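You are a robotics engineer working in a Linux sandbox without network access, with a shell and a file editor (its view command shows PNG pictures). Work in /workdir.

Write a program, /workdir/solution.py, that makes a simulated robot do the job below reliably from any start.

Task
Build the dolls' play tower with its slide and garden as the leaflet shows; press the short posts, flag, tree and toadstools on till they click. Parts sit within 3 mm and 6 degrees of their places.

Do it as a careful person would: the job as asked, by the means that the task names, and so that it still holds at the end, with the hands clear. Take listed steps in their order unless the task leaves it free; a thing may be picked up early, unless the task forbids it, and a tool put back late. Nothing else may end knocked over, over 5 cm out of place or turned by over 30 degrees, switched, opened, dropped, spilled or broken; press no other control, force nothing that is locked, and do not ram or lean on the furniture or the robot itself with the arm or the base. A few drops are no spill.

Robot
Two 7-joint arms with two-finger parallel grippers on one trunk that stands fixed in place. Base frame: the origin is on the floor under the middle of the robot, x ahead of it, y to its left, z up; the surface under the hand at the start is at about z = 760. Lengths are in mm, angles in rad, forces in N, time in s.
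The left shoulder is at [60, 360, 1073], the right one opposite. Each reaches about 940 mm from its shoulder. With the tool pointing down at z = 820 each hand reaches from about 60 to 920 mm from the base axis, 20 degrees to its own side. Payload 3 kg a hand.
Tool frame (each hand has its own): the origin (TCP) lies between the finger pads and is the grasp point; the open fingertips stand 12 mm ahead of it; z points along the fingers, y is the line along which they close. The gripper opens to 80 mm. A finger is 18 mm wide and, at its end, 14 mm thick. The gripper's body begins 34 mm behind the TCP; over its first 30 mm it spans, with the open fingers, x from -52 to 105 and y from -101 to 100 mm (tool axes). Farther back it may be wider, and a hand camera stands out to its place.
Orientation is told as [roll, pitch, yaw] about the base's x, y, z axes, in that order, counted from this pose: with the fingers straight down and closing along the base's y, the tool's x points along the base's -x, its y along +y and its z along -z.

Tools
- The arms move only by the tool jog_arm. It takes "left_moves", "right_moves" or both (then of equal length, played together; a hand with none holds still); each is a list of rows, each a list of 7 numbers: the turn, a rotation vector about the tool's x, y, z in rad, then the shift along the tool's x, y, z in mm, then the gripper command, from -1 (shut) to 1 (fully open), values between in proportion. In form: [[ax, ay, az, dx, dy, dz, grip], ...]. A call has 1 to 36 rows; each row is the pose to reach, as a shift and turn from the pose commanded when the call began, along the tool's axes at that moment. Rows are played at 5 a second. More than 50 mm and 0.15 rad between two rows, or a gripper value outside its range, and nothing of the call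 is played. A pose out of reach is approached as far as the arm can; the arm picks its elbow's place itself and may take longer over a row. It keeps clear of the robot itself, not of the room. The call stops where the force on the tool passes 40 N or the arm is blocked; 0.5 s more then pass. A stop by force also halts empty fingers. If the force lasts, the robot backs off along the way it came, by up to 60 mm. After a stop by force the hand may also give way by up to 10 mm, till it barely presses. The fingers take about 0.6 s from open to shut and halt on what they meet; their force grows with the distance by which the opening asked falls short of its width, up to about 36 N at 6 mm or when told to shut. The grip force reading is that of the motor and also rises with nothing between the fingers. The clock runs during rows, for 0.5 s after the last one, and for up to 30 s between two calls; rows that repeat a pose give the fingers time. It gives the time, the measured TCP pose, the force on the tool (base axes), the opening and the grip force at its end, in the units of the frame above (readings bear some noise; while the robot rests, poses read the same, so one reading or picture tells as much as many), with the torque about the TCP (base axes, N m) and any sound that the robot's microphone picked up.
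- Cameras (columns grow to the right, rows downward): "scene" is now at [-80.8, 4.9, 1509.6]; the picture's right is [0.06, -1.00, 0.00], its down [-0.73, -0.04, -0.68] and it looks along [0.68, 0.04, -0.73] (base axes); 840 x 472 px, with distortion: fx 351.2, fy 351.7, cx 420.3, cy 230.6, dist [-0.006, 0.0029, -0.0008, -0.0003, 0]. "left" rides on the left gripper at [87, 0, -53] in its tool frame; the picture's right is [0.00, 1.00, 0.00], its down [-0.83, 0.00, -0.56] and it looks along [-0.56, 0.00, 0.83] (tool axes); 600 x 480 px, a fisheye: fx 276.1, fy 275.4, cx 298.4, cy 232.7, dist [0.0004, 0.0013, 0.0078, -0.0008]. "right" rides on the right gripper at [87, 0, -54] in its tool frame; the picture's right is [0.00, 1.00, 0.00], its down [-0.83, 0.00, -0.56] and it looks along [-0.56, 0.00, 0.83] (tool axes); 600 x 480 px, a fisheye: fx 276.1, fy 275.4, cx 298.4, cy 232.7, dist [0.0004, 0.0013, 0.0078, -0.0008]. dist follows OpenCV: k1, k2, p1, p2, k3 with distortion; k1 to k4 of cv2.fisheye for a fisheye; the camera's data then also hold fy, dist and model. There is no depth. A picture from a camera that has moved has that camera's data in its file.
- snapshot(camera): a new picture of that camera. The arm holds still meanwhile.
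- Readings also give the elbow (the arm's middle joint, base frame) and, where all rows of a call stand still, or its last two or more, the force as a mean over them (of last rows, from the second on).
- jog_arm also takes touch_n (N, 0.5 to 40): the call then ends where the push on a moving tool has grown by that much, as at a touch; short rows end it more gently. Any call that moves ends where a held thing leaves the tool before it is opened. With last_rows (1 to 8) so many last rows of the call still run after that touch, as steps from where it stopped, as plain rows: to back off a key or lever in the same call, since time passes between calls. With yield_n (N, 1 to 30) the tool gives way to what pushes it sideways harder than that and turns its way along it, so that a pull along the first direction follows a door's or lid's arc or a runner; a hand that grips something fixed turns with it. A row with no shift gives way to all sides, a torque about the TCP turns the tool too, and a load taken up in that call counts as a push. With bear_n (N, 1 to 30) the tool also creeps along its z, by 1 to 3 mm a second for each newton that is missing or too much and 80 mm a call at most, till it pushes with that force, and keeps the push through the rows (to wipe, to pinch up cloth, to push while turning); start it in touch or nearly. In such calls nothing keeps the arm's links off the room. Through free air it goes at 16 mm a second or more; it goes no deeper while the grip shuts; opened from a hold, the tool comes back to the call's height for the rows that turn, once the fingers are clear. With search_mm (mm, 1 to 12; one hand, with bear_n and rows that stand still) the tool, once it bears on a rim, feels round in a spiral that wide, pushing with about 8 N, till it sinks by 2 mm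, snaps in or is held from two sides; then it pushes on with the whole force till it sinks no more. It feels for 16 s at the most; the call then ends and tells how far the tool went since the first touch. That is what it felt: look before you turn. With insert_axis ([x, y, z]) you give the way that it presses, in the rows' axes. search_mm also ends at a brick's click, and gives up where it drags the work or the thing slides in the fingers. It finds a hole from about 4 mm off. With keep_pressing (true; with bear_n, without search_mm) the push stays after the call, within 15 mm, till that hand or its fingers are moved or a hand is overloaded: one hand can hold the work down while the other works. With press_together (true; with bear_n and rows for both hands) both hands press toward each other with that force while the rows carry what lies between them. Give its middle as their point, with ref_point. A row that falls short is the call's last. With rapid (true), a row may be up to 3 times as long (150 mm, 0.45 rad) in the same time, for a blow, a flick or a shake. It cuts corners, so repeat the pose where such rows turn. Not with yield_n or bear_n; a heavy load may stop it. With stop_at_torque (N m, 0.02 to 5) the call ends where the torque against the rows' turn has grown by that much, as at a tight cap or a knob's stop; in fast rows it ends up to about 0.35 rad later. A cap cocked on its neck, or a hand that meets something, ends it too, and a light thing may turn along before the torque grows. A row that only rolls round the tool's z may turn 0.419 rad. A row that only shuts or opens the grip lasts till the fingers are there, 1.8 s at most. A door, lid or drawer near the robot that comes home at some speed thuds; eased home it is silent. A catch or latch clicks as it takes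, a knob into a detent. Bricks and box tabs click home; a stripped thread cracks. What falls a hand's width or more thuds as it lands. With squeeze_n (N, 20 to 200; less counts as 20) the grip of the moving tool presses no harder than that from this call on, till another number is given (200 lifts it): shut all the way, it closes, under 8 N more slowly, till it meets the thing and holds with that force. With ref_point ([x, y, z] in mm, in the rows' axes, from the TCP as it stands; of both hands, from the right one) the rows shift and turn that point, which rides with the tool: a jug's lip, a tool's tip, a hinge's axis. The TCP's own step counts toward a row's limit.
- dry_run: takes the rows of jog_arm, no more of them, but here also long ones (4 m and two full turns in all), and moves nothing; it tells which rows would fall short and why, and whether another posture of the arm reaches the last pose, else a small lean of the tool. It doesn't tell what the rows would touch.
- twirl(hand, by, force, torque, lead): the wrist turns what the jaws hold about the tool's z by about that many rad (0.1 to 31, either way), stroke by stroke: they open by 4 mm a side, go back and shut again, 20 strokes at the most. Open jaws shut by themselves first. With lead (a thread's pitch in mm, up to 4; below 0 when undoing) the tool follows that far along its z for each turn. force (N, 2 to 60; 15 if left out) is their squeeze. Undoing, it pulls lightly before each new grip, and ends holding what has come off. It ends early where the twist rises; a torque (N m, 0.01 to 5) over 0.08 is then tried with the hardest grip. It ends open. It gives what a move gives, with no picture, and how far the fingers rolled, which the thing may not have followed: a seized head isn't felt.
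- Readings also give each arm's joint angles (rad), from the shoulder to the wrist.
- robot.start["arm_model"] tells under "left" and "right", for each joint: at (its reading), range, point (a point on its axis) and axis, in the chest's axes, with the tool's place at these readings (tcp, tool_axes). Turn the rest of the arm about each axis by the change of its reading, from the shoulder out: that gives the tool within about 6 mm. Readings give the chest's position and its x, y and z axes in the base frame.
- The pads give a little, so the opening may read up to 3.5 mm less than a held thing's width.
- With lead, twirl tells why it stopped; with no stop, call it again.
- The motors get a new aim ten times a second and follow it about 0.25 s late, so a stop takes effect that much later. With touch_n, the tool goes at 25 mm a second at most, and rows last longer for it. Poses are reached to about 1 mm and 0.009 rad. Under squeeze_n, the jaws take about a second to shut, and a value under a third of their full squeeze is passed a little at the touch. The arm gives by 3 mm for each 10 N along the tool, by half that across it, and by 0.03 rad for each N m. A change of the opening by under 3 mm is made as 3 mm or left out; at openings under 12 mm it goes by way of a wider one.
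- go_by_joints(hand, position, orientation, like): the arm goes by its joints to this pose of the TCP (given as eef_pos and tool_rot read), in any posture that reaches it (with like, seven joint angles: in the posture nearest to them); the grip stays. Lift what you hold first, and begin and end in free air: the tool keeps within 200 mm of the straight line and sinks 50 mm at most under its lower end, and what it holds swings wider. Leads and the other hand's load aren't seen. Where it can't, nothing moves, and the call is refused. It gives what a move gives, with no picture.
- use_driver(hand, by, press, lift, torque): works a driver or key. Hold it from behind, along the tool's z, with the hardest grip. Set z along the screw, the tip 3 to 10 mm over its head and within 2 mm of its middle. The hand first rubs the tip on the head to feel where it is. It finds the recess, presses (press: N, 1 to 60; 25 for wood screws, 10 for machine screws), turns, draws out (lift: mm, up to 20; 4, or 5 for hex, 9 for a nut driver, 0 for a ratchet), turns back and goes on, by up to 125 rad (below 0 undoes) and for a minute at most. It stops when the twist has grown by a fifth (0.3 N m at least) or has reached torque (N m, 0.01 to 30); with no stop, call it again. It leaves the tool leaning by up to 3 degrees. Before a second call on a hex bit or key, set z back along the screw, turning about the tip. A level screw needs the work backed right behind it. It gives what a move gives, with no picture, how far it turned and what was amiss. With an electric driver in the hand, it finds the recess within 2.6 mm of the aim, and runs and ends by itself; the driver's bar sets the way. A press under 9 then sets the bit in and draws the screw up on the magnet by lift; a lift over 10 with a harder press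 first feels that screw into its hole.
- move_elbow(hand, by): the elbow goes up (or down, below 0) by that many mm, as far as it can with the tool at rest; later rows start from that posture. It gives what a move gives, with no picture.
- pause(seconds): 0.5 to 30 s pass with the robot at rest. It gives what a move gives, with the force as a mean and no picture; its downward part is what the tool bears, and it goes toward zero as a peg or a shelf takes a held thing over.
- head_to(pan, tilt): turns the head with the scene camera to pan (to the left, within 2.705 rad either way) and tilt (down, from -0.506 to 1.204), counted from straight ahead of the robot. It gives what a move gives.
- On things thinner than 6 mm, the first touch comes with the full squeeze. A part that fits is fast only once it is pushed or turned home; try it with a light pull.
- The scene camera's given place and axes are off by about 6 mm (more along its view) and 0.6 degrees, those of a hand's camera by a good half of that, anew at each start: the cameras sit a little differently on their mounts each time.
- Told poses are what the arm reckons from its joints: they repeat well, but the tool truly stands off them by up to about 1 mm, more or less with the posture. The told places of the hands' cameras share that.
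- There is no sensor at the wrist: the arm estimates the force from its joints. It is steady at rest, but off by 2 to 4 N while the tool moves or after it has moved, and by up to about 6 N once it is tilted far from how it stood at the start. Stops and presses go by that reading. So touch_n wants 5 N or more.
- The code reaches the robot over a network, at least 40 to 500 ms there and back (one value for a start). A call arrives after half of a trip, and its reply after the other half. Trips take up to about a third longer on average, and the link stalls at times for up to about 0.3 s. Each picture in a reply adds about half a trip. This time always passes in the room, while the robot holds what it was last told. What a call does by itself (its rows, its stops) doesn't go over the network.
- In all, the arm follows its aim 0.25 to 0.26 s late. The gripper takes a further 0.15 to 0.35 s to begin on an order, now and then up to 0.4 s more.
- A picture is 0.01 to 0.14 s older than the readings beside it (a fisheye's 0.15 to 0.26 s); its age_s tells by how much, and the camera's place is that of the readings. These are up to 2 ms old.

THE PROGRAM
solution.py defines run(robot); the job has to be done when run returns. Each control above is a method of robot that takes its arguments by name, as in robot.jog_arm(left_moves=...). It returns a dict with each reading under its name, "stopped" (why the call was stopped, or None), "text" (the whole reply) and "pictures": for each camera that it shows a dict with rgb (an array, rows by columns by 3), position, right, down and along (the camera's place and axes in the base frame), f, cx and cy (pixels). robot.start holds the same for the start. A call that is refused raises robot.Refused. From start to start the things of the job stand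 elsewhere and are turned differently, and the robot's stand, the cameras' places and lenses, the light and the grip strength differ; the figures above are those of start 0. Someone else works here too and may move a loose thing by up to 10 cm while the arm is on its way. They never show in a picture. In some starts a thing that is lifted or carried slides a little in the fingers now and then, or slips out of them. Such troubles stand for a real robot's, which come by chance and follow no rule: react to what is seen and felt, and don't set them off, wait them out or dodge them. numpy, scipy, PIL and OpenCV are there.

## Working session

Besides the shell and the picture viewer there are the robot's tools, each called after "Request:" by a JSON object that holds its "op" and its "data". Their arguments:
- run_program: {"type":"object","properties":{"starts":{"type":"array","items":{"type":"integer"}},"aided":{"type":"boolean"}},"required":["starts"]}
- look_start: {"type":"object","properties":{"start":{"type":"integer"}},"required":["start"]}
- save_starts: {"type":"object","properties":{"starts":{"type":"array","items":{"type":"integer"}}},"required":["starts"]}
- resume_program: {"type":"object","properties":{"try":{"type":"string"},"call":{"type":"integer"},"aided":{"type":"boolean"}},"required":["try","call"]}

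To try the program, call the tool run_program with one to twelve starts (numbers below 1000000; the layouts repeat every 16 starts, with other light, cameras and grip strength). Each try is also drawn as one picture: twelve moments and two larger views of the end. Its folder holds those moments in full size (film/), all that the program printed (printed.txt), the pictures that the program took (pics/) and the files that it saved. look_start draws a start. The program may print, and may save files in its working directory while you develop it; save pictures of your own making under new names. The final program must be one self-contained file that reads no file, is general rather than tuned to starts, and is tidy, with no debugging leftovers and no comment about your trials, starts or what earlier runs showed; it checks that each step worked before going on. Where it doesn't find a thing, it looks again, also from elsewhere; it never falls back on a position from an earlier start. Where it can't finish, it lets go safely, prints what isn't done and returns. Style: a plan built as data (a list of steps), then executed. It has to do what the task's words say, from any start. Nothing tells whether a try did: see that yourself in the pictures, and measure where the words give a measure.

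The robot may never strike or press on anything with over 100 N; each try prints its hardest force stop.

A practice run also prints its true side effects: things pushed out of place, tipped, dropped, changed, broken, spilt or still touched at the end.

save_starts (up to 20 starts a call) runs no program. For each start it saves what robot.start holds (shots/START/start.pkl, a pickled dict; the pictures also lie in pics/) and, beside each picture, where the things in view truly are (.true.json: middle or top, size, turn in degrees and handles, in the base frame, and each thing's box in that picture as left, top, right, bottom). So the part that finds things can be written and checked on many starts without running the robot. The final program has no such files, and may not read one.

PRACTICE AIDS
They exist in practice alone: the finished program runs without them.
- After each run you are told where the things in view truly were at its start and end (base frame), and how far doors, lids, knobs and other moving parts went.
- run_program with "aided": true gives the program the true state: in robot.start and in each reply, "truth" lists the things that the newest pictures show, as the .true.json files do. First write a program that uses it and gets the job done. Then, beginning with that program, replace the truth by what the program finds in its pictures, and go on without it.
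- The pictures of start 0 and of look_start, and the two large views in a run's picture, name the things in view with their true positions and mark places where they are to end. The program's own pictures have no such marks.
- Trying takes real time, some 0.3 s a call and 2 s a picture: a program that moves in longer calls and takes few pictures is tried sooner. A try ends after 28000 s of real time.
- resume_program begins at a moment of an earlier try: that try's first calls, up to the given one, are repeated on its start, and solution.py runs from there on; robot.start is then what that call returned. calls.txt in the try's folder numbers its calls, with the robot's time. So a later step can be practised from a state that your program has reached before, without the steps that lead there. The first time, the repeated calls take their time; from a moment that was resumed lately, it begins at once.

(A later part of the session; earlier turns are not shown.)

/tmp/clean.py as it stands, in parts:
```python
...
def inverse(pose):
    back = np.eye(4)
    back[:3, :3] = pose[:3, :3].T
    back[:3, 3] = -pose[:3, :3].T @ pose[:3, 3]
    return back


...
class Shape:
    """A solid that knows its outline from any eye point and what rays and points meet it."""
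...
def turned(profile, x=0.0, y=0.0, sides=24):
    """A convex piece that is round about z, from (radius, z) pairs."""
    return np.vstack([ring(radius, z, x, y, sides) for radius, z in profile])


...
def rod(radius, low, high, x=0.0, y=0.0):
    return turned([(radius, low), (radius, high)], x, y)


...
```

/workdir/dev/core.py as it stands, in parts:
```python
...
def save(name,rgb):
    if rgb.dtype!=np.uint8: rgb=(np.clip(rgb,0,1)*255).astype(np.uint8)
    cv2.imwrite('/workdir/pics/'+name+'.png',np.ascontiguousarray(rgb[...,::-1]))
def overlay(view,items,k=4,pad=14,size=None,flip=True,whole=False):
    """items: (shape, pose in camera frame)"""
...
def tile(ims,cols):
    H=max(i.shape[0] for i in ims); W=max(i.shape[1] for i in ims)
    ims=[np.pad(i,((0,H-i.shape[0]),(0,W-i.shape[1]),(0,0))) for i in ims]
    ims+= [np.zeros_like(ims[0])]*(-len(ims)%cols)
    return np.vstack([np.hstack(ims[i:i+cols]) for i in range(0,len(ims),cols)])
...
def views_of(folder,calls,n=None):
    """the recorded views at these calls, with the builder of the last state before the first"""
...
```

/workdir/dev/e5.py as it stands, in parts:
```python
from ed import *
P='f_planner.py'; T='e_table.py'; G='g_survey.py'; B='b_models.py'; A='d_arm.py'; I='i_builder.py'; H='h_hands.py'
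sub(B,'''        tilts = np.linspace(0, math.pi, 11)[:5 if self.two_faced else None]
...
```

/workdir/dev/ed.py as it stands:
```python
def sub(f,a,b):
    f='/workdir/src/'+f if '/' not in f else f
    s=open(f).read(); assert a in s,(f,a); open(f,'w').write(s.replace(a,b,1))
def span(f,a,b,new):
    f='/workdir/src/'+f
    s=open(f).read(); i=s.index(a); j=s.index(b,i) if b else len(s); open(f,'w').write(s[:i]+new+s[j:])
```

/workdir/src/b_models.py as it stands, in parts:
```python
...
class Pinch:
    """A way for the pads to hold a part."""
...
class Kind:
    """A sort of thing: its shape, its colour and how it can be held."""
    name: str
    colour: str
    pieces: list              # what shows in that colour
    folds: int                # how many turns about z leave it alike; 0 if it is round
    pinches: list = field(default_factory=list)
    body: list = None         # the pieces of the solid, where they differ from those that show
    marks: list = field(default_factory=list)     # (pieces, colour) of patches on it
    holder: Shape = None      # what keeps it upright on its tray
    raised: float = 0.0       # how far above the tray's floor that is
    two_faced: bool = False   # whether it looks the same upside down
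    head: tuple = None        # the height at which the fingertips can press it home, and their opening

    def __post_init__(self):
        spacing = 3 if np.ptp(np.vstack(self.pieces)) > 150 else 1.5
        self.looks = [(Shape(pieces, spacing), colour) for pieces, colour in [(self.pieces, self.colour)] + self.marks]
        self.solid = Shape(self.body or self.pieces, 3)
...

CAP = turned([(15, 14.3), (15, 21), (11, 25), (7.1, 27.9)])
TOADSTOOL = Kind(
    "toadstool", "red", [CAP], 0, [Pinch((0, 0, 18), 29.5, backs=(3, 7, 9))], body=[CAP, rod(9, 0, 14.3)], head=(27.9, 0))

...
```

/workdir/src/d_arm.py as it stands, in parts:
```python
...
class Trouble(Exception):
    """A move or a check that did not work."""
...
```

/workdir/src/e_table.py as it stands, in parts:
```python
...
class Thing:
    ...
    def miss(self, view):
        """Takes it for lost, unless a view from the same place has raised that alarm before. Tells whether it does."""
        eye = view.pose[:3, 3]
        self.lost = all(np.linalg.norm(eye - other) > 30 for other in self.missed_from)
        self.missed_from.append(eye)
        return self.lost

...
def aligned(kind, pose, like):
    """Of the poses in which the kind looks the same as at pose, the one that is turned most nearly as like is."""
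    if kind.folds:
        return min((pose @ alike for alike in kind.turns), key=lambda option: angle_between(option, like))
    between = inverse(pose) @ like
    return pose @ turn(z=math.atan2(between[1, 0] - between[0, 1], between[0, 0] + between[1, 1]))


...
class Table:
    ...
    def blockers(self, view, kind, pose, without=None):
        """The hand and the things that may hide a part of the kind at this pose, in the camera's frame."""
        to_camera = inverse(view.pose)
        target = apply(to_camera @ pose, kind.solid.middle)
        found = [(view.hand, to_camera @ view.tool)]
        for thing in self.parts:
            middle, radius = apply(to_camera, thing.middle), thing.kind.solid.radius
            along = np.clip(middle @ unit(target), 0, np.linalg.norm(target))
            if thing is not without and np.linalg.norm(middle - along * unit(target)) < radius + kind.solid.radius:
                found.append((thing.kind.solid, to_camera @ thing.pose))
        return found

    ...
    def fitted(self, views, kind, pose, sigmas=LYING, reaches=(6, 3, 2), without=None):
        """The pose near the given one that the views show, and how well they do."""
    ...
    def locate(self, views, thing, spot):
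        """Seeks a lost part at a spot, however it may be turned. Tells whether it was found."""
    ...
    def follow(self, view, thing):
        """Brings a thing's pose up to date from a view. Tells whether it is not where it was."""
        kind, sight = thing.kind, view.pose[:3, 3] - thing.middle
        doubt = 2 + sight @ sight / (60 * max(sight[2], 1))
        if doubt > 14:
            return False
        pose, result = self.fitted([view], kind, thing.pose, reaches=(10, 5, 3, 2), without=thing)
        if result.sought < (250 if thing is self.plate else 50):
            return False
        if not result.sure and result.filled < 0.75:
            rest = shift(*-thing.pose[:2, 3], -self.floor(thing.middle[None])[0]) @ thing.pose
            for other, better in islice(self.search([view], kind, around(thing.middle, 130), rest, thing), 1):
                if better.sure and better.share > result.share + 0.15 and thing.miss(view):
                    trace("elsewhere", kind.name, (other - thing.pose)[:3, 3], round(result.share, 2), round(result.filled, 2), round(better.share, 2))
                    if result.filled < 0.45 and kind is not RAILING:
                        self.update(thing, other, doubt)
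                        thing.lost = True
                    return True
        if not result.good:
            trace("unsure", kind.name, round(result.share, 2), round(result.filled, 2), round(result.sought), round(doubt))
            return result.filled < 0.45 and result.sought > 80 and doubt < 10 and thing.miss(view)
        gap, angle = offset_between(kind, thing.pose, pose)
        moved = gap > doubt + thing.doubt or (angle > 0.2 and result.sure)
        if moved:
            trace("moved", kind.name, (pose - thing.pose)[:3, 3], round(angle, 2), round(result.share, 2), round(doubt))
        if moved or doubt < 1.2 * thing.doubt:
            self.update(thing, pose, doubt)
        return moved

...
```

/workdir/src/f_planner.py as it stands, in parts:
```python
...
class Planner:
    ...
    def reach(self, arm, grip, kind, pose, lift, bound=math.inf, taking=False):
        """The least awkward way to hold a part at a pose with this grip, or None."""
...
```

```bash
cd /workdir/dev; python - <<'E'
from ed import *
sub('b_models.py','''    holder: Shape = None      # what keeps''','''    screen: Shape = None      # a piece of another colour that may hide some of it
    holder: Shape = None      # what keeps''')
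sub('b_models.py','''CAP = turned([(15, 14.3), (15, 21), (11, 25), (7.1, 27.9)])
TOADSTOOL = Kind(
    "toadstool", "red", [CAP], 0, [Pinch((0, 0, 18), 29.5, backs=(3, 7, 9))], body=[CAP, rod(9, 0, 14.3)], head=(27.9, 0))''','''CAP, STEM = turned([(15, 14.3), (15, 21), (11, 25), (7.1, 27.9)]), rod(9, 0, 14.3)
TOADSTOOL = Kind(
    "toadstool", "red", [CAP], 0, [Pinch((0, 0, 18), 29.5, backs=(3, 7, 9))],
    body=[CAP, STEM], screen=Shape([STEM], 3), head=(27.9, 0))''')
sub('e_table.py','''        found = [(view.hand, to_camera @ view.tool)]
''','''        found = [(view.hand, to_camera @ view.tool)] + [(kind.screen, to_camera @ pose)] * (kind.screen is not None)
''')
sub('h_hands.py','''        if not result.good:
            part.lost = True
            raise Trouble(f"the {part.kind.name} does not show clearly")
        part.pose = aligned(part.kind, pose, reach.part)
''','''        if result.good:
            part.pose = aligned(part.kind, pose, reach.part)
        elif result.filled < 0.35 or len(part.missed_from) < 2:
            part.miss(views[-1])
            part.lost = True
            raise Trouble(f"the {part.kind.name} does not show clearly")
        part.missed_from.clear()
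''')
E
cat > t73.py <<'E'
from core import *
f='023_start43'
b,vs=views_of(f,[555,557,559,561,563,565,581,665,674],551)
p=[p for p in b.table.parts if p.lost][0]
print(b.table.locate(vs[:4],p,np.array([438.,-105,786])))
ims=[]
for v in vs:
    q,r=b.table.fitted([v],TOADSTOOL,p.pose,without=p); print(round(r.share,2),round(r.filled,2),round(r.sought),r.values[:3]); ims.append(overlay(v,[(TOADSTOOL.solid,inverse(v.pose)@p.pose)],size=(400,400),pad=30))
save('v',tile(ims,3))
E
python t73.py
```

```text
locate toadstool [ 438. -105.  786.] | 160 [ 434. -122.  776.] 67 0.90 0.99 | 159 [ 433. -122.  776.] 67 0.91 0.98 | 159 [ 433. -122.  776.] 67 0.91 0.98
True
0.8 1.0 30 [ 0.35 -0.37  0.  ]
0.83 0.99 66 [ 0.44  0.27 -0.  ]
0.0 0.0 0 [0. 0. 0.]
0.95 1.0 69 [-0.4   0.11 -0.05]
0.97 0.95 85 [-0.38  0.21 -0.  ]
0.9 0.92 80 [-0.4   1.18  0.02]
0.97 0.97 86 [-0.07  0.06 -0.02]
0.97 0.96 87 [ 0.02 -0.17 -0.  ]
0.66 0.88 110 [5.88 1.8  0.27]
```

```bash
cd /workdir; ls; wc -l src/*.py; cat dev/cfg.json; cat build.sh; ls runs | tail -20
```

```text
__pycache__
build.sh
dev
old
pics
runs
shots
solution.py
src
start0
   218 src/a_geometry.py
   216 src/b_models.py
   347 src/c_vision.py
   246 src/d_arm.py
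   375 src/e_table.py
   296 src/f_planner.py
   210 src/g_survey.py
   386 src/h_hands.py
   211 src/i_builder.py
  2505 total
{"state":"/workdir/dev/st/state_543.pkl"}
#!/bin/bash
# build.sh [extra dev files]  -> solution.py
cd /workdir; cat src/[a-z]_*.py "$@" > solution.py; python -m py_compile solution.py && wc -l solution.py
018_start30
018_start31
019_start35
019_start42
020_start20
020_start26
020_start27
020_start28
020_start30
020_start31
021_start39
021_start40
021_start43
021_start44
021_start45
021_start46
021_start47
021_start48
022_start43
023_start43
```

```bash
cd /workdir; cat src/a_geometry.py src/b_models.py
```

```text
import math
from collections.abc import Callable
from contextlib import suppress
from copy import copy
from dataclasses import dataclass, field, replace
from functools import cache, cached_property
from itertools import compress, islice, product

import cv2
import numpy as np
from scipy import ndimage
from scipy.spatial import ConvexHull, cKDTree
from scipy.spatial.transform import Rotation

# ---------------------------------------------------------------------------
# Poses (4 x 4 matrices, mm)
# ---------------------------------------------------------------------------

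UP = np.array([0.0, 0.0, 1.0])
DEG = math.pi / 180
FINGERS_DOWN = np.diag([-1.0, 1.0, -1.0, 1.0])


def shift(x=0.0, y=0.0, z=0.0):
    pose = np.eye(4)
    pose[:3, 3] = x, y, z
    return pose


def turn(x=0.0, y=0.0, z=0.0):
    """The pose that turns by a rotation vector."""
    pose = np.eye(4)
    pose[:3, :3] = cv2.Rodrigues(np.array([x, y, z], float))[0]
    return pose


def turning(direction, onto):
    """The pose that turns one direction onto another by the shortest way."""
    return turn(*Rotation.align_vectors([onto], [direction])[0].as_rotvec())


def nudge(six):
    return shift(*six[:3]) @ turn(*six[3:])


def inverse(pose):
    back = np.eye(4)
    back[:3, :3] = pose[:3, :3].T
    back[:3, 3] = -pose[:3, :3].T @ pose[:3, 3]
    return back


def apply(pose, points):
    return np.asarray(points, float) @ pose[:3, :3].T + pose[:3, 3]


def rotation_vector(pose):
    return Rotation.from_matrix(pose[:3, :3]).as_rotvec()


def unit(vectors):
    return vectors / (np.linalg.norm(vectors, axis=-1, keepdims=True) + 1e-12)


def heading(pose):
    return math.atan2(pose[1, 0], pose[0, 0])


def lean(pose):
    """The angle between a pose's z axis and the vertical."""
    return math.acos(np.clip(pose[2, 2], -1, 1))


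def wrap(angle, period=2 * math.pi):
    return (angle + period / 2) % period - period / 2


def distance(a, b):
    return float(np.linalg.norm(a[:3, 3] - b[:3, 3]))


def angle_between(a, b):
    return float(np.linalg.norm(rotation_vector(inverse(a) @ b)))


def blend(a, b, share):
    """The pose that lies a share of the way from a to b."""
    pose = a @ turn(*rotation_vector(inverse(a) @ b) * share)
    pose[:3, 3] = a[:3, 3] + (b[:3, 3] - a[:3, 3]) * share
    return pose


# ---------------------------------------------------------------------------
# Shapes: unions of convex pieces
# ---------------------------------------------------------------------------

class Shape:
    """A solid that knows its outline from any eye point and what rays and points meet it."""

    def __init__(self, pieces, spacing=1.5):
        planes, self.first, samples = [], [], []
        for piece in pieces:
            hull = ConvexHull(piece)
            self.first.append(sum(map(len, planes)))
            planes.append(np.unique(hull.equations.round(6), axis=0))
            samples.append(self._edge_samples(hull, spacing))
        self.pieces = pieces
        self.planes = np.vstack(planes).astype(np.float32)
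        self.corners = np.vstack(pieces)
        samples = np.vstack(samples)
        samples = samples[self.gap(samples[:, :3]) > -0.05]
        self.points, self.tangents, self.side_a, self.side_b = np.hsplit(samples, 4)
        self.low, self.high = self.corners.min(0), self.corners.max(0)
        self.middle = (self.low + self.high) / 2
        self.radius = np.linalg.norm(self.corners - self.middle, axis=1).max()

    @staticmethod
    def _edge_samples(hull, spacing):
        face, corner = np.nonzero(hull.neighbors > np.arange(len(hull.simplices))[:, None])
        side_a = hull.equations[face, :3]
        side_b = hull.equations[hull.neighbors[face, corner], :3]
        start = hull.points[hull.simplices[face, (corner + 1) % 3]]
        run = hull.points[hull.simplices[face, (corner + 2) % 3]] - start
        count = np.ceil(np.linalg.norm(run, axis=1) / spacing).astype(int)
        count[(side_a * side_b).sum(1) > 1 - 1e-7] = 0
        edge = np.repeat(np.arange(len(count)), count)
        rank = np.arange(len(edge)) - (np.cumsum(count) - count)[edge] + 0.5
        step = run[edge] / count[edge, None]
        return np.hstack([start[edge] + step * rank[:, None], step, side_a[edge], side_b[edge]])

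    @cached_property
    def surface(self):
        """Points all over the surface, about 3 mm apart."""
        points, random = [self.corners, self.points], np.random.default_rng(0)
        for piece in self.pieces:
            faces = piece[ConvexHull(piece).simplices]
            areas = np.linalg.norm(np.cross(faces[:, 1] - faces[:, 0], faces[:, 2] - faces[:, 0]), axis=1) / 2
            faces = np.repeat(faces, (areas / 5).astype(int), axis=0)
            points.append((random.dirichlet((1, 1, 1), len(faces))[..., None] * faces).sum(1))
        points = np.vstack(points)
        points = points[np.unique((points / 3).round(), axis=0, return_index=True)[1]]
        return points[self.gap(points) > -0.05]

    def gap(self, points):
        """About how far the points are from the solid; below 0 inside."""
        heights = points.astype(np.float32) @ self.planes[:, :3].T + self.planes[:, 3]
        return np.maximum.reduceat(heights, self.first, axis=1).min(1)

    def entry(self, eye, rays):
        """How far from the eye each ray enters the solid; infinite where it misses."""
        slope = rays.astype(np.float32) @ self.planes[:, :3].T
        slope[slope == 0] = 1e-9
        reach = -(self.planes[:, :3] @ eye.astype(np.float32) + self.planes[:, 3]) / slope
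        enter = np.maximum.reduceat(np.where(slope < 0, reach, 0), self.first, axis=1)
        leave = np.minimum.reduceat(np.where(slope > 0, reach, np.inf), self.first, axis=1)
        return np.where(enter < leave, enter, np.inf).min(1)

    def outline(self, eye, most=500):
        """Points on the outline, their tangents, and the directions out of it."""
        sight = self.points - eye
        on_rim = np.flatnonzero(((sight * self.side_a).sum(1) > 0) != ((sight * self.side_b).sum(1) > 0))
        on_rim = on_rim[::len(on_rim) // (3 * most) + 1]
        rays = unit(sight[on_rim])
        outward = unit(np.cross(rays, self.tangents[on_rim]))
        outward *= np.sign((outward * (self.side_a + self.side_b)[on_rim]).sum(1))[:, None]
        free = np.isinf(self.entry(eye, rays + 0.001 * outward))
        free[free] = np.isinf(self.entry(eye, (rays + 0.008 * outward)[free]))
        return self.points[on_rim][free], self.tangents[on_rim][free], outward[free]


def ring(radius, z, x=0.0, y=0.0, sides=24):
    angles = (np.arange(sides) + 0.5) * 2 * math.pi / sides
    return np.column_stack([x + radius * np.cos(angles), y + radius * np.sin(angles), np.full(sides, z)])


def turned(profile, x=0.0, y=0.0, sides=24):
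    """A convex piece that is round about z, from (radius, z) pairs."""
    return np.vstack([ring(radius, z, x, y, sides) for radius, z in profile])


def box(xs, ys, zs):
    return np.array([[x, y, z] for x in xs for y in ys for z in zs], float)


def slab(corners, zs):
    """A convex outline in x, y, drawn out along z."""
    return np.array([[x, y, z] for x, y in corners for z in zs], float)


def panel(corners, ys):
    """A convex outline in x, z, drawn out along y."""
    return np.array([[x, y, z] for x, z in corners for y in ys], float)


def rounded(half_x, half_y, radius):
    """The outline of a rectangle with round corners."""
    arc = np.linspace(0, math.pi / 2, 6)
    return [(sx * (half_x - radius + radius * math.cos(a)), sy * (half_y - radius + radius * math.sin(a)))
            for sx in (-1, 1) for sy in (-1, 1) for a in arc]


def rod(radius, low, high, x=0.0, y=0.0):
    return turned([(radius, low), (radius, high)], x, y)


def both_sides(corners, inner, outer):
    return [panel(corners, (inner, outer)), panel(corners, (-inner, -outer))]


def strip(upper, lower):
    """The four-cornered pieces of the band between two lines of points."""
    return [[upper[k], upper[k + 1], lower[k + 1], lower[k]] for k in range(len(upper) - 1)]


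def fourfold(pieces):
    return [apply(turn(z=k * math.pi / 2), piece) for k in range(4) for piece in pieces]


# ---------------------------------------------------------------------------
# The kit (z = 0 at each part's foot)
# ---------------------------------------------------------------------------

@dataclass
class Pinch:
    """A way for the pads to hold a part."""
    point: tuple              # the middle between the pads
    width: float
    yaws: tuple = (0,)        # degrees about the part's z; at 0 the fingers close along its y
    backs: tuple = (2,)       # how far the TCP may stand back from the point, best first
    cost: float = 0.0
    cant: float = 0.0         # by how many degrees a thin wall swings into line with pads that meet it askew
    tilts: tuple = (0, 180)   # the least and the most degrees by which the hand may lean from the part's z
    corner: float = 0.0       # how far the point lies toward the pads' lower corner, with the part on its side


@dataclass(eq=False)
class Kind:
    """A sort of thing: its shape, its colour and how it can be held."""
    name: str
    colour: str
    pieces: list              # what shows in that colour
    folds: int                # how many turns about z leave it alike; 0 if it is round
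    pinches: list = field(default_factory=list)
    body: list = None         # the pieces of the solid, where they differ from those that show
    marks: list = field(default_factory=list)     # (pieces, colour) of patches on it
    screen: Shape = None      # a piece of another colour that may hide some of it
    holder: Shape = None      # what keeps it upright on its tray
    raised: float = 0.0       # how far above the tray's floor that is
    two_faced: bool = False   # whether it looks the same upside down
    head: tuple = None        # the height at which the fingertips can press it home, and their opening

    def __post_init__(self):
        spacing = 3 if np.ptp(np.vstack(self.pieces)) > 150 else 1.5
        self.looks = [(Shape(pieces, spacing), colour) for pieces, colour in [(self.pieces, self.colour)] + self.marks]
        self.solid = Shape(self.body or self.pieces, 3)
        count = self.folds or 24
        self.turns = [turn(z=2 * math.pi * k / count) for k in range(count)]
        foot = self.solid.corners[self.solid.corners[:, 2] < 0.5]
        self.feet = self.solid.corners - self.solid.surface.mean(0)
        self.stands = np.ptp(foot[:, :2], axis=0).min() > 12

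    @cached_property
    def attitudes(self):
        """All the ways in which it can be turned, some 18 degrees apart."""
        rolls = np.arange(0, 2 * math.pi / self.folds, math.pi / 10) if self.folds else [0]
        return [turn(z=toward) @ turn(y=tilt) @ turn(z=roll) for tilt in np.linspace(0, math.pi, 11)
                for toward in np.linspace(0, 2 * math.pi, max(round(20 * math.sin(tilt)), 1), endpoint=False) for roll in rolls]

    def grounded(self, pose):
        """The pose, turned as it is, with the middle over the origin and the lowest point at z = 0."""
        x, y, _ = apply(pose, self.solid.middle)
        return shift(-x, -y, -apply(pose, self.solid.corners)[:, 2].min()) @ pose

    def toppled(self, pose):
        """The pose in which it comes to rest when it is let go on a level floor, turned as given."""
        down = start = -pose[2, :3]
        for step in np.geomspace(0.06, 0.003, 400):
            foot = self.feet[np.argmax(self.feet @ down)]
            down = unit(down - step * unit(foot - (foot @ down) * down))
        return self.grounded(pose @ turning(down, start))


TOWER = shift(-38, 22)
CORNERS = [(-40, -40), (-40, 40), (40, -40), (40, 40)]
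POST_SOCKETS = [(TOWER[0, 3] + x, TOWER[1, 3] + y) for x, y in CORNERS]
TREE_SOCKET = (92, -52)
TOADSTOOL_PINS = [(-84, -60), (-24, -60)]
STONES = [(14, -66), (33, -54), (52, -42)]
TRAY_FLOOR, PLATE_TOP, HOLDER_DEPTH = 4.0, 8.0, 11.0
FALLEN = (40, 140)            # the tilts of the pinches that are meant for a part on its side

TRAY = Kind("tray", "sand", [box((-182, 182), (-90, 90), (0, 13))], 2)
TRAY_RIM = Shape([box((-182, 182), (side * 86, side * 90), (12, 13)) for side in (-1, 1)]
                 + [box((side * 178, side * 182), (-90, 90), (12, 13)) for side in (-1, 1)], 3)

SOCKET, PIN = Shape([rod(10.2, -1, 11)], 3), Shape([rod(4, 0, 10)], 3)

LAWN = np.vstack([slab(rounded(130, 85, 14), (0, 7)), slab(rounded(129, 84, 13), (8,))])
PLATE = Kind(
    "plate", "lawn", [LAWN], 1,
    body=([LAWN] + [rod(9.5, 8, 20, *at) for at in POST_SOCKETS + [TREE_SOCKET]] + [rod(3.8, 8, 17.5, *at) for at in TOADSTOOL_PINS]
          + [apply(TOWER, wall) for wall in fourfold([box((23, 25.5), (-25.5, 25.5), (8, 13))])]),
    marks=[([apply(shift(*at) @ turn(z=0.5), rod(1, 8.07, 8.1) * [8, 6, 1]) for at in STONES], "sand")])
PLATE_HOLES = Shape([rod(5.3, 19.2, 19.23, *at) for at in POST_SOCKETS + [TREE_SOCKET]])

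SANDPIT = Kind(
    "sandpit", "blue", [box((-22, 22), (-22, 22), (0, 18))], 4,
    [Pinch((x, 0, 13), 44, backs=(7, 9, 10.5), cost=abs(x) / 8) for x in (0, -8, 8)]
    + [Pinch((0, 0, 5), 44, backs=(7, 10.5), cost=1, tilts=(110, 180))])

SHORT_POST = Kind(
    "short post", "purple",
    [turned([(3.7, 0), (4.9, 1.3), (4.9, 11.3)]), rod(8.4, 11.3, 38.3), rod(8.1, 38.3, 56.4), turned([(5, 56.4), (5, 77.7), (3.2, 79.5)])],
    0, [Pinch((0, 0, 50), 15.6, backs=(4, 8, 10.5)), Pinch((0, 0, 67), 10, backs=(8, 10.5), cost=1, tilts=FALLEN),
        Pinch((0, 0, 25), 16.4, backs=(8, 10.5), cost=2, tilts=FALLEN)], holder=SOCKET, raised=1, head=(79.5, 0))

TALL_POST = Kind(
    "tall post", "magenta", [rod(8.4, 0, 17), rod(7.8, 17, 81.5), turned([(5, 81.5), (5, 87.4), (3.4, 89.1)])],
    0, [Pinch((0, 0, 62), 15, backs=(3, 10.5)), Pinch((0, 0, 70), 15, backs=(3,), cost=0.3)]
    + [Pinch((0, 0, z), 15.5, backs=(8, 10.5), cost=1, tilts=FALLEN) for z in (72, 45, 25)], holder=PIN)

DECK = Kind(
    "deck", "yellow",
    fourfold([slab([(max(x, 46.5), y) for x, y in rounded(52, 52, 6) if x > 0], (0, 8.5)), box((16, 39.5), (-35, 35), (0, 8.5)),
              box((39.5, 46.5), (15.5, 34.2), (0, 8.5)), box((39.5, 46.5), (-34.2, -15.5), (0, 8.5))]),
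    4, [Pinch((0, 34, 4), 36, yaws=(0, 180), backs=(7, 9.5))],
    holder=Shape(fourfold([box((-30, 30), (23, 29), (-8, 0))]), 3), raised=8, two_faced=True)

RAILING = Kind(
    "railing", "bright",
    [box((-13.5, 13.5), (-3, 3), (0, 8)), box((-28, 28), (-3, 3), (8, 15)), box((-28, 28), (-3, 3), (29.5, 35))]
    + [panel([(x - 4.5, 15), (x + 4.5, 15), (x + 4.5, 38.5), (x + 2.2, 42.5), (x - 2.2, 42.5), (x - 4.5, 38.5)], (-3, 3))
       for x in (-23.5, -7.9, 7.9, 23.5)],
    2, [Pinch((x, 0, 33), 6, backs=(3, 8, 11), cost=abs(x) / 20, cant=8) for x in (0, -21, 21)]
    + [Pinch((0, 0, 30), 56, yaws=(90,), backs=(4, 10.5), cost=8),
       Pinch((0, 0, 31), 56, yaws=(90,), backs=(12.3,), cost=8, tilts=(45, 75), corner=6.5)],
    holder=Shape([box((-19, 19), (-7, 7), (-1, 8))], 3), raised=1)

ROOF = Kind(
    "roof", "teal",
    [np.vstack([box((-56.3, 56.3), (-56.3, 56.3), (9, 12.5)), box((-10.5, 10.5), (-10.5, 10.5), (38,))]), rod(10.7, 38, 50.5),
     turned([(3.8, 50.5), (3.8, 58.5), (2.9, 59.5)])] + [rod(10.2, 0, 9, *at) for at in CORNERS],
    4, [Pinch((0, 0, 45), 20, yaws=range(0, 90, 15), backs=(7.5, 10))])

TRUNK = Kind(
    "trunk", "brown",
    [turned([(3.7, 0), (5, 1.3), (5, 11.2)]), turned([(9.5, 11.2), (7.5, 17.5)]), turned([(7.5, 17.5), (7, 51)]),
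     turned([(7, 51), (7.6, 57)]), turned([(3.9, 57), (3.9, 64.7), (3, 65.7)])],
    0, [Pinch((0, 0, 42), 15, backs=(3, 10.5))] + [Pinch((0, 0, z), 14.5, backs=(8, 10.5), cost=1, tilts=FALLEN) for z in (48, 28)],
    holder=SOCKET, raised=1, head=(65.7, 0))

CROWN = Kind(
    "crown", "leaf", [turned([(12, 10), (20, 13.8), (22.6, 17), (23.1, 30.8), (19.5, 36.9), (10.2, 46.4)]), rod(8.4, 0, 10)],
    0, [Pinch((0, 0, 24), 45.5, backs=(3, 7, 9))], head=(46.2, 0))

CAP, STEM = turned([(15, 14.3), (15, 21), (11, 25), (7.1, 27.9)]), rod(9, 0, 14.3)
TOADSTOOL = Kind(
    "toadstool", "red", [CAP], 0, [Pinch((0, 0, 18), 29.5, backs=(3, 7, 9))],
    body=[CAP, STEM], screen=Shape([STEM], 3), head=(27.9, 0))

FLAG = Kind(
    "flag", "red", [turned([(7.6, 0), (7.6, 13.7), (2, 16)]), rod(1.8, 16, 40.2), panel([(0, 26), (22, 32.5), (0, 39.5)], (-0.7, 0.7))],
    1, [Pinch((0, 0, 9), 15.4, yaws=(0, 180), backs=(6, 8, 10.5))]
    + [Pinch((0, 0, 9), 15.4, yaws=(by, -by, 180 + by, 180 - by), backs=(6, 8), cost=by / 40) for by in (15, 30)]
    + [Pinch((0, 0, 7), 15.2, yaws=(*range(45, 136, 15), *range(225, 316, 15)), backs=(9, 11.5), cost=1, tilts=FALLEN)],
    holder=PIN, head=(16, 7))

LADDER = Kind(
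    "ladder", "teal",
    both_sides([(-23.6, 0), (11, 0), (11, 78.5), (1, 78.5), (-23.6, 8)], 21.3, 24)
    + [box((x, x + 11), (-22, 22), (z - 1.25, z + 1.25)) for x, z in ((-18.6, 16.4), (-12.7, 32.9), (-7, 49.4))]
    + [box((8.5, 27.3), (-24, 24), (65.8, 68.2)), box((20.4, 25), (-14, 14), (58.5, 65.8))],
    1, [Pinch((-2, 0, 58), 48, yaws=(0, 180), backs=(3, 8)), Pinch((-5, 0, 48), 48, yaws=(0, 180), backs=(3, 8), cost=0.5)]
    + [Pinch((-1, y, 42), 24, yaws=(90, 270), backs=(2, 6), cost=3, tilts=FALLEN) for y in (-22.6, 22.6)])
LADDER_TAB = 22.7

SLIDE_WALL = [(-46.6, 78.7), (-35, 74.5), (-24, 66.7), (-8, 51.7), (0, 43.9), (10, 34.8), (20, 27.3), (30, 21.5), (45, 16.5), (63, 13.5)]
SLIDE_BED = [(-46.6, 65.3), (-35, 61.1), (-24, 53.7), (-8, 39.1), (0, 31), (10, 21.7), (20, 13.7), (30, 8), (45, 2.5), (63, 0)]
SLIDE = Kind(
    "slide", "pink",
    [piece for part in strip(SLIDE_WALL, SLIDE_BED) for piece in both_sides(part, 22.5, 25)]
    + [panel(part, (-22.5, 22.5)) for part in strip([(x, z + 2.8) for x, z in SLIDE_BED], SLIDE_BED)]
    + both_sides([(-46.6, 0), (-24, 0), (-33, 34), (-46.6, 34)], 22.5, 25)
    + both_sides([(-46.6, 34), (-33, 34), (-30, 58), (-46.6, 66)], 22.5, 25)
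    + [box((-63.8, -46.6), (-25, 25), (65.6, 68)), box((-61.8, -57), (-14, 14), (58, 65.6))],
    1, [Pinch((-28, 0, 63), 50, yaws=(0, 180), backs=(2, 6))]
    + [Pinch((-34, y, 69), 2.5, yaws=(0, 180), backs=(9, 11), cost=3, cant=13) for y in (-23.75, 23.75)]
    + [Pinch((-39, y, 30), 15, yaws=(90, 270), backs=(4, 7), cost=3, tilts=FALLEN) for y in (-23.75, 23.75)])
SLIDE_TAB = -59.4

KIT = [(ROOF, 1), (DECK, 1), (SLIDE, 1), (LADDER, 1), (CROWN, 1), (SANDPIT, 1), (SHORT_POST, 4), (TALL_POST, 4),
       (TOADSTOOL, 2), (TRUNK, 1), (FLAG, 1), (RAILING, 2)]


# ---------------------------------------------------------------------------
# The plan: the leaflet's steps in their order
# ---------------------------------------------------------------------------

@dataclass(eq=False)
class Step:
    """One part goes to its seat, straight down."""
    name: str
    kind: Kind
    seat: np.ndarray          # in the plate's frame
    travel: float             # from where it first overlaps what takes it down to the seat
    host: Kind = None         # the parts that take it, if not the plate
    clicks: bool = False
    sways: bool = False       # whether it rests on posts that have play
    inspected: bool = False   # whether all that is built is looked over after it

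    @cached_property
    def shape(self):
        """The seated part in the plate's frame."""
        return Shape([apply(self.seat, piece) for piece in self.kind.pieces])


SLOT = 43.0
PLAN = [
    Step("sandpit", SANDPIT, TOWER @ shift(z=8), 5),
    *[Step(f"short post {k + 1}", SHORT_POST, shift(*at, 8.6), 11.5, clicks=True) for k, at in enumerate(POST_SOCKETS)],
    Step("deck", DECK, TOWER @ shift(z=65.2), 22.9, SHORT_POST),
    Step("ladder", LADDER, TOWER @ shift(-SLOT - LADDER_TAB, 0, 8.2), 7.5, DECK),
    Step("slide", SLIDE, TOWER @ shift(SLOT - SLIDE_TAB, 0, 8.2), 8, DECK),
    Step("railing 1", RAILING, TOWER @ shift(0, -SLOT, 66), 8, DECK),
    Step("railing 2", RAILING, TOWER @ shift(0, SLOT, 66), 8, DECK, inspected=True),
    *[Step(f"tall post {k + 1}", TALL_POST, shift(*at, 73.6), 14.3, SHORT_POST) for k, at in enumerate(POST_SOCKETS)],
    Step("roof", ROOF, TOWER @ shift(z=154.6), 8, TALL_POST, sways=True),
    Step("trunk", TRUNK, shift(*TREE_SOCKET, 8.7), 11.5, clicks=True),
    Step("flag", FLAG, TOWER @ shift(z=205.5), 8.5, ROOF, clicks=True, sways=True),
    *[Step(f"toadstool {k + 1}", TOADSTOOL, shift(*at, 8), 9.5, clicks=True) for k, at in enumerate(TOADSTOOL_PINS)],
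    Step("crown", CROWN, shift(*TREE_SOCKET, 65.7), 9, TRUNK, clicks=True, inspected=True),
]
```

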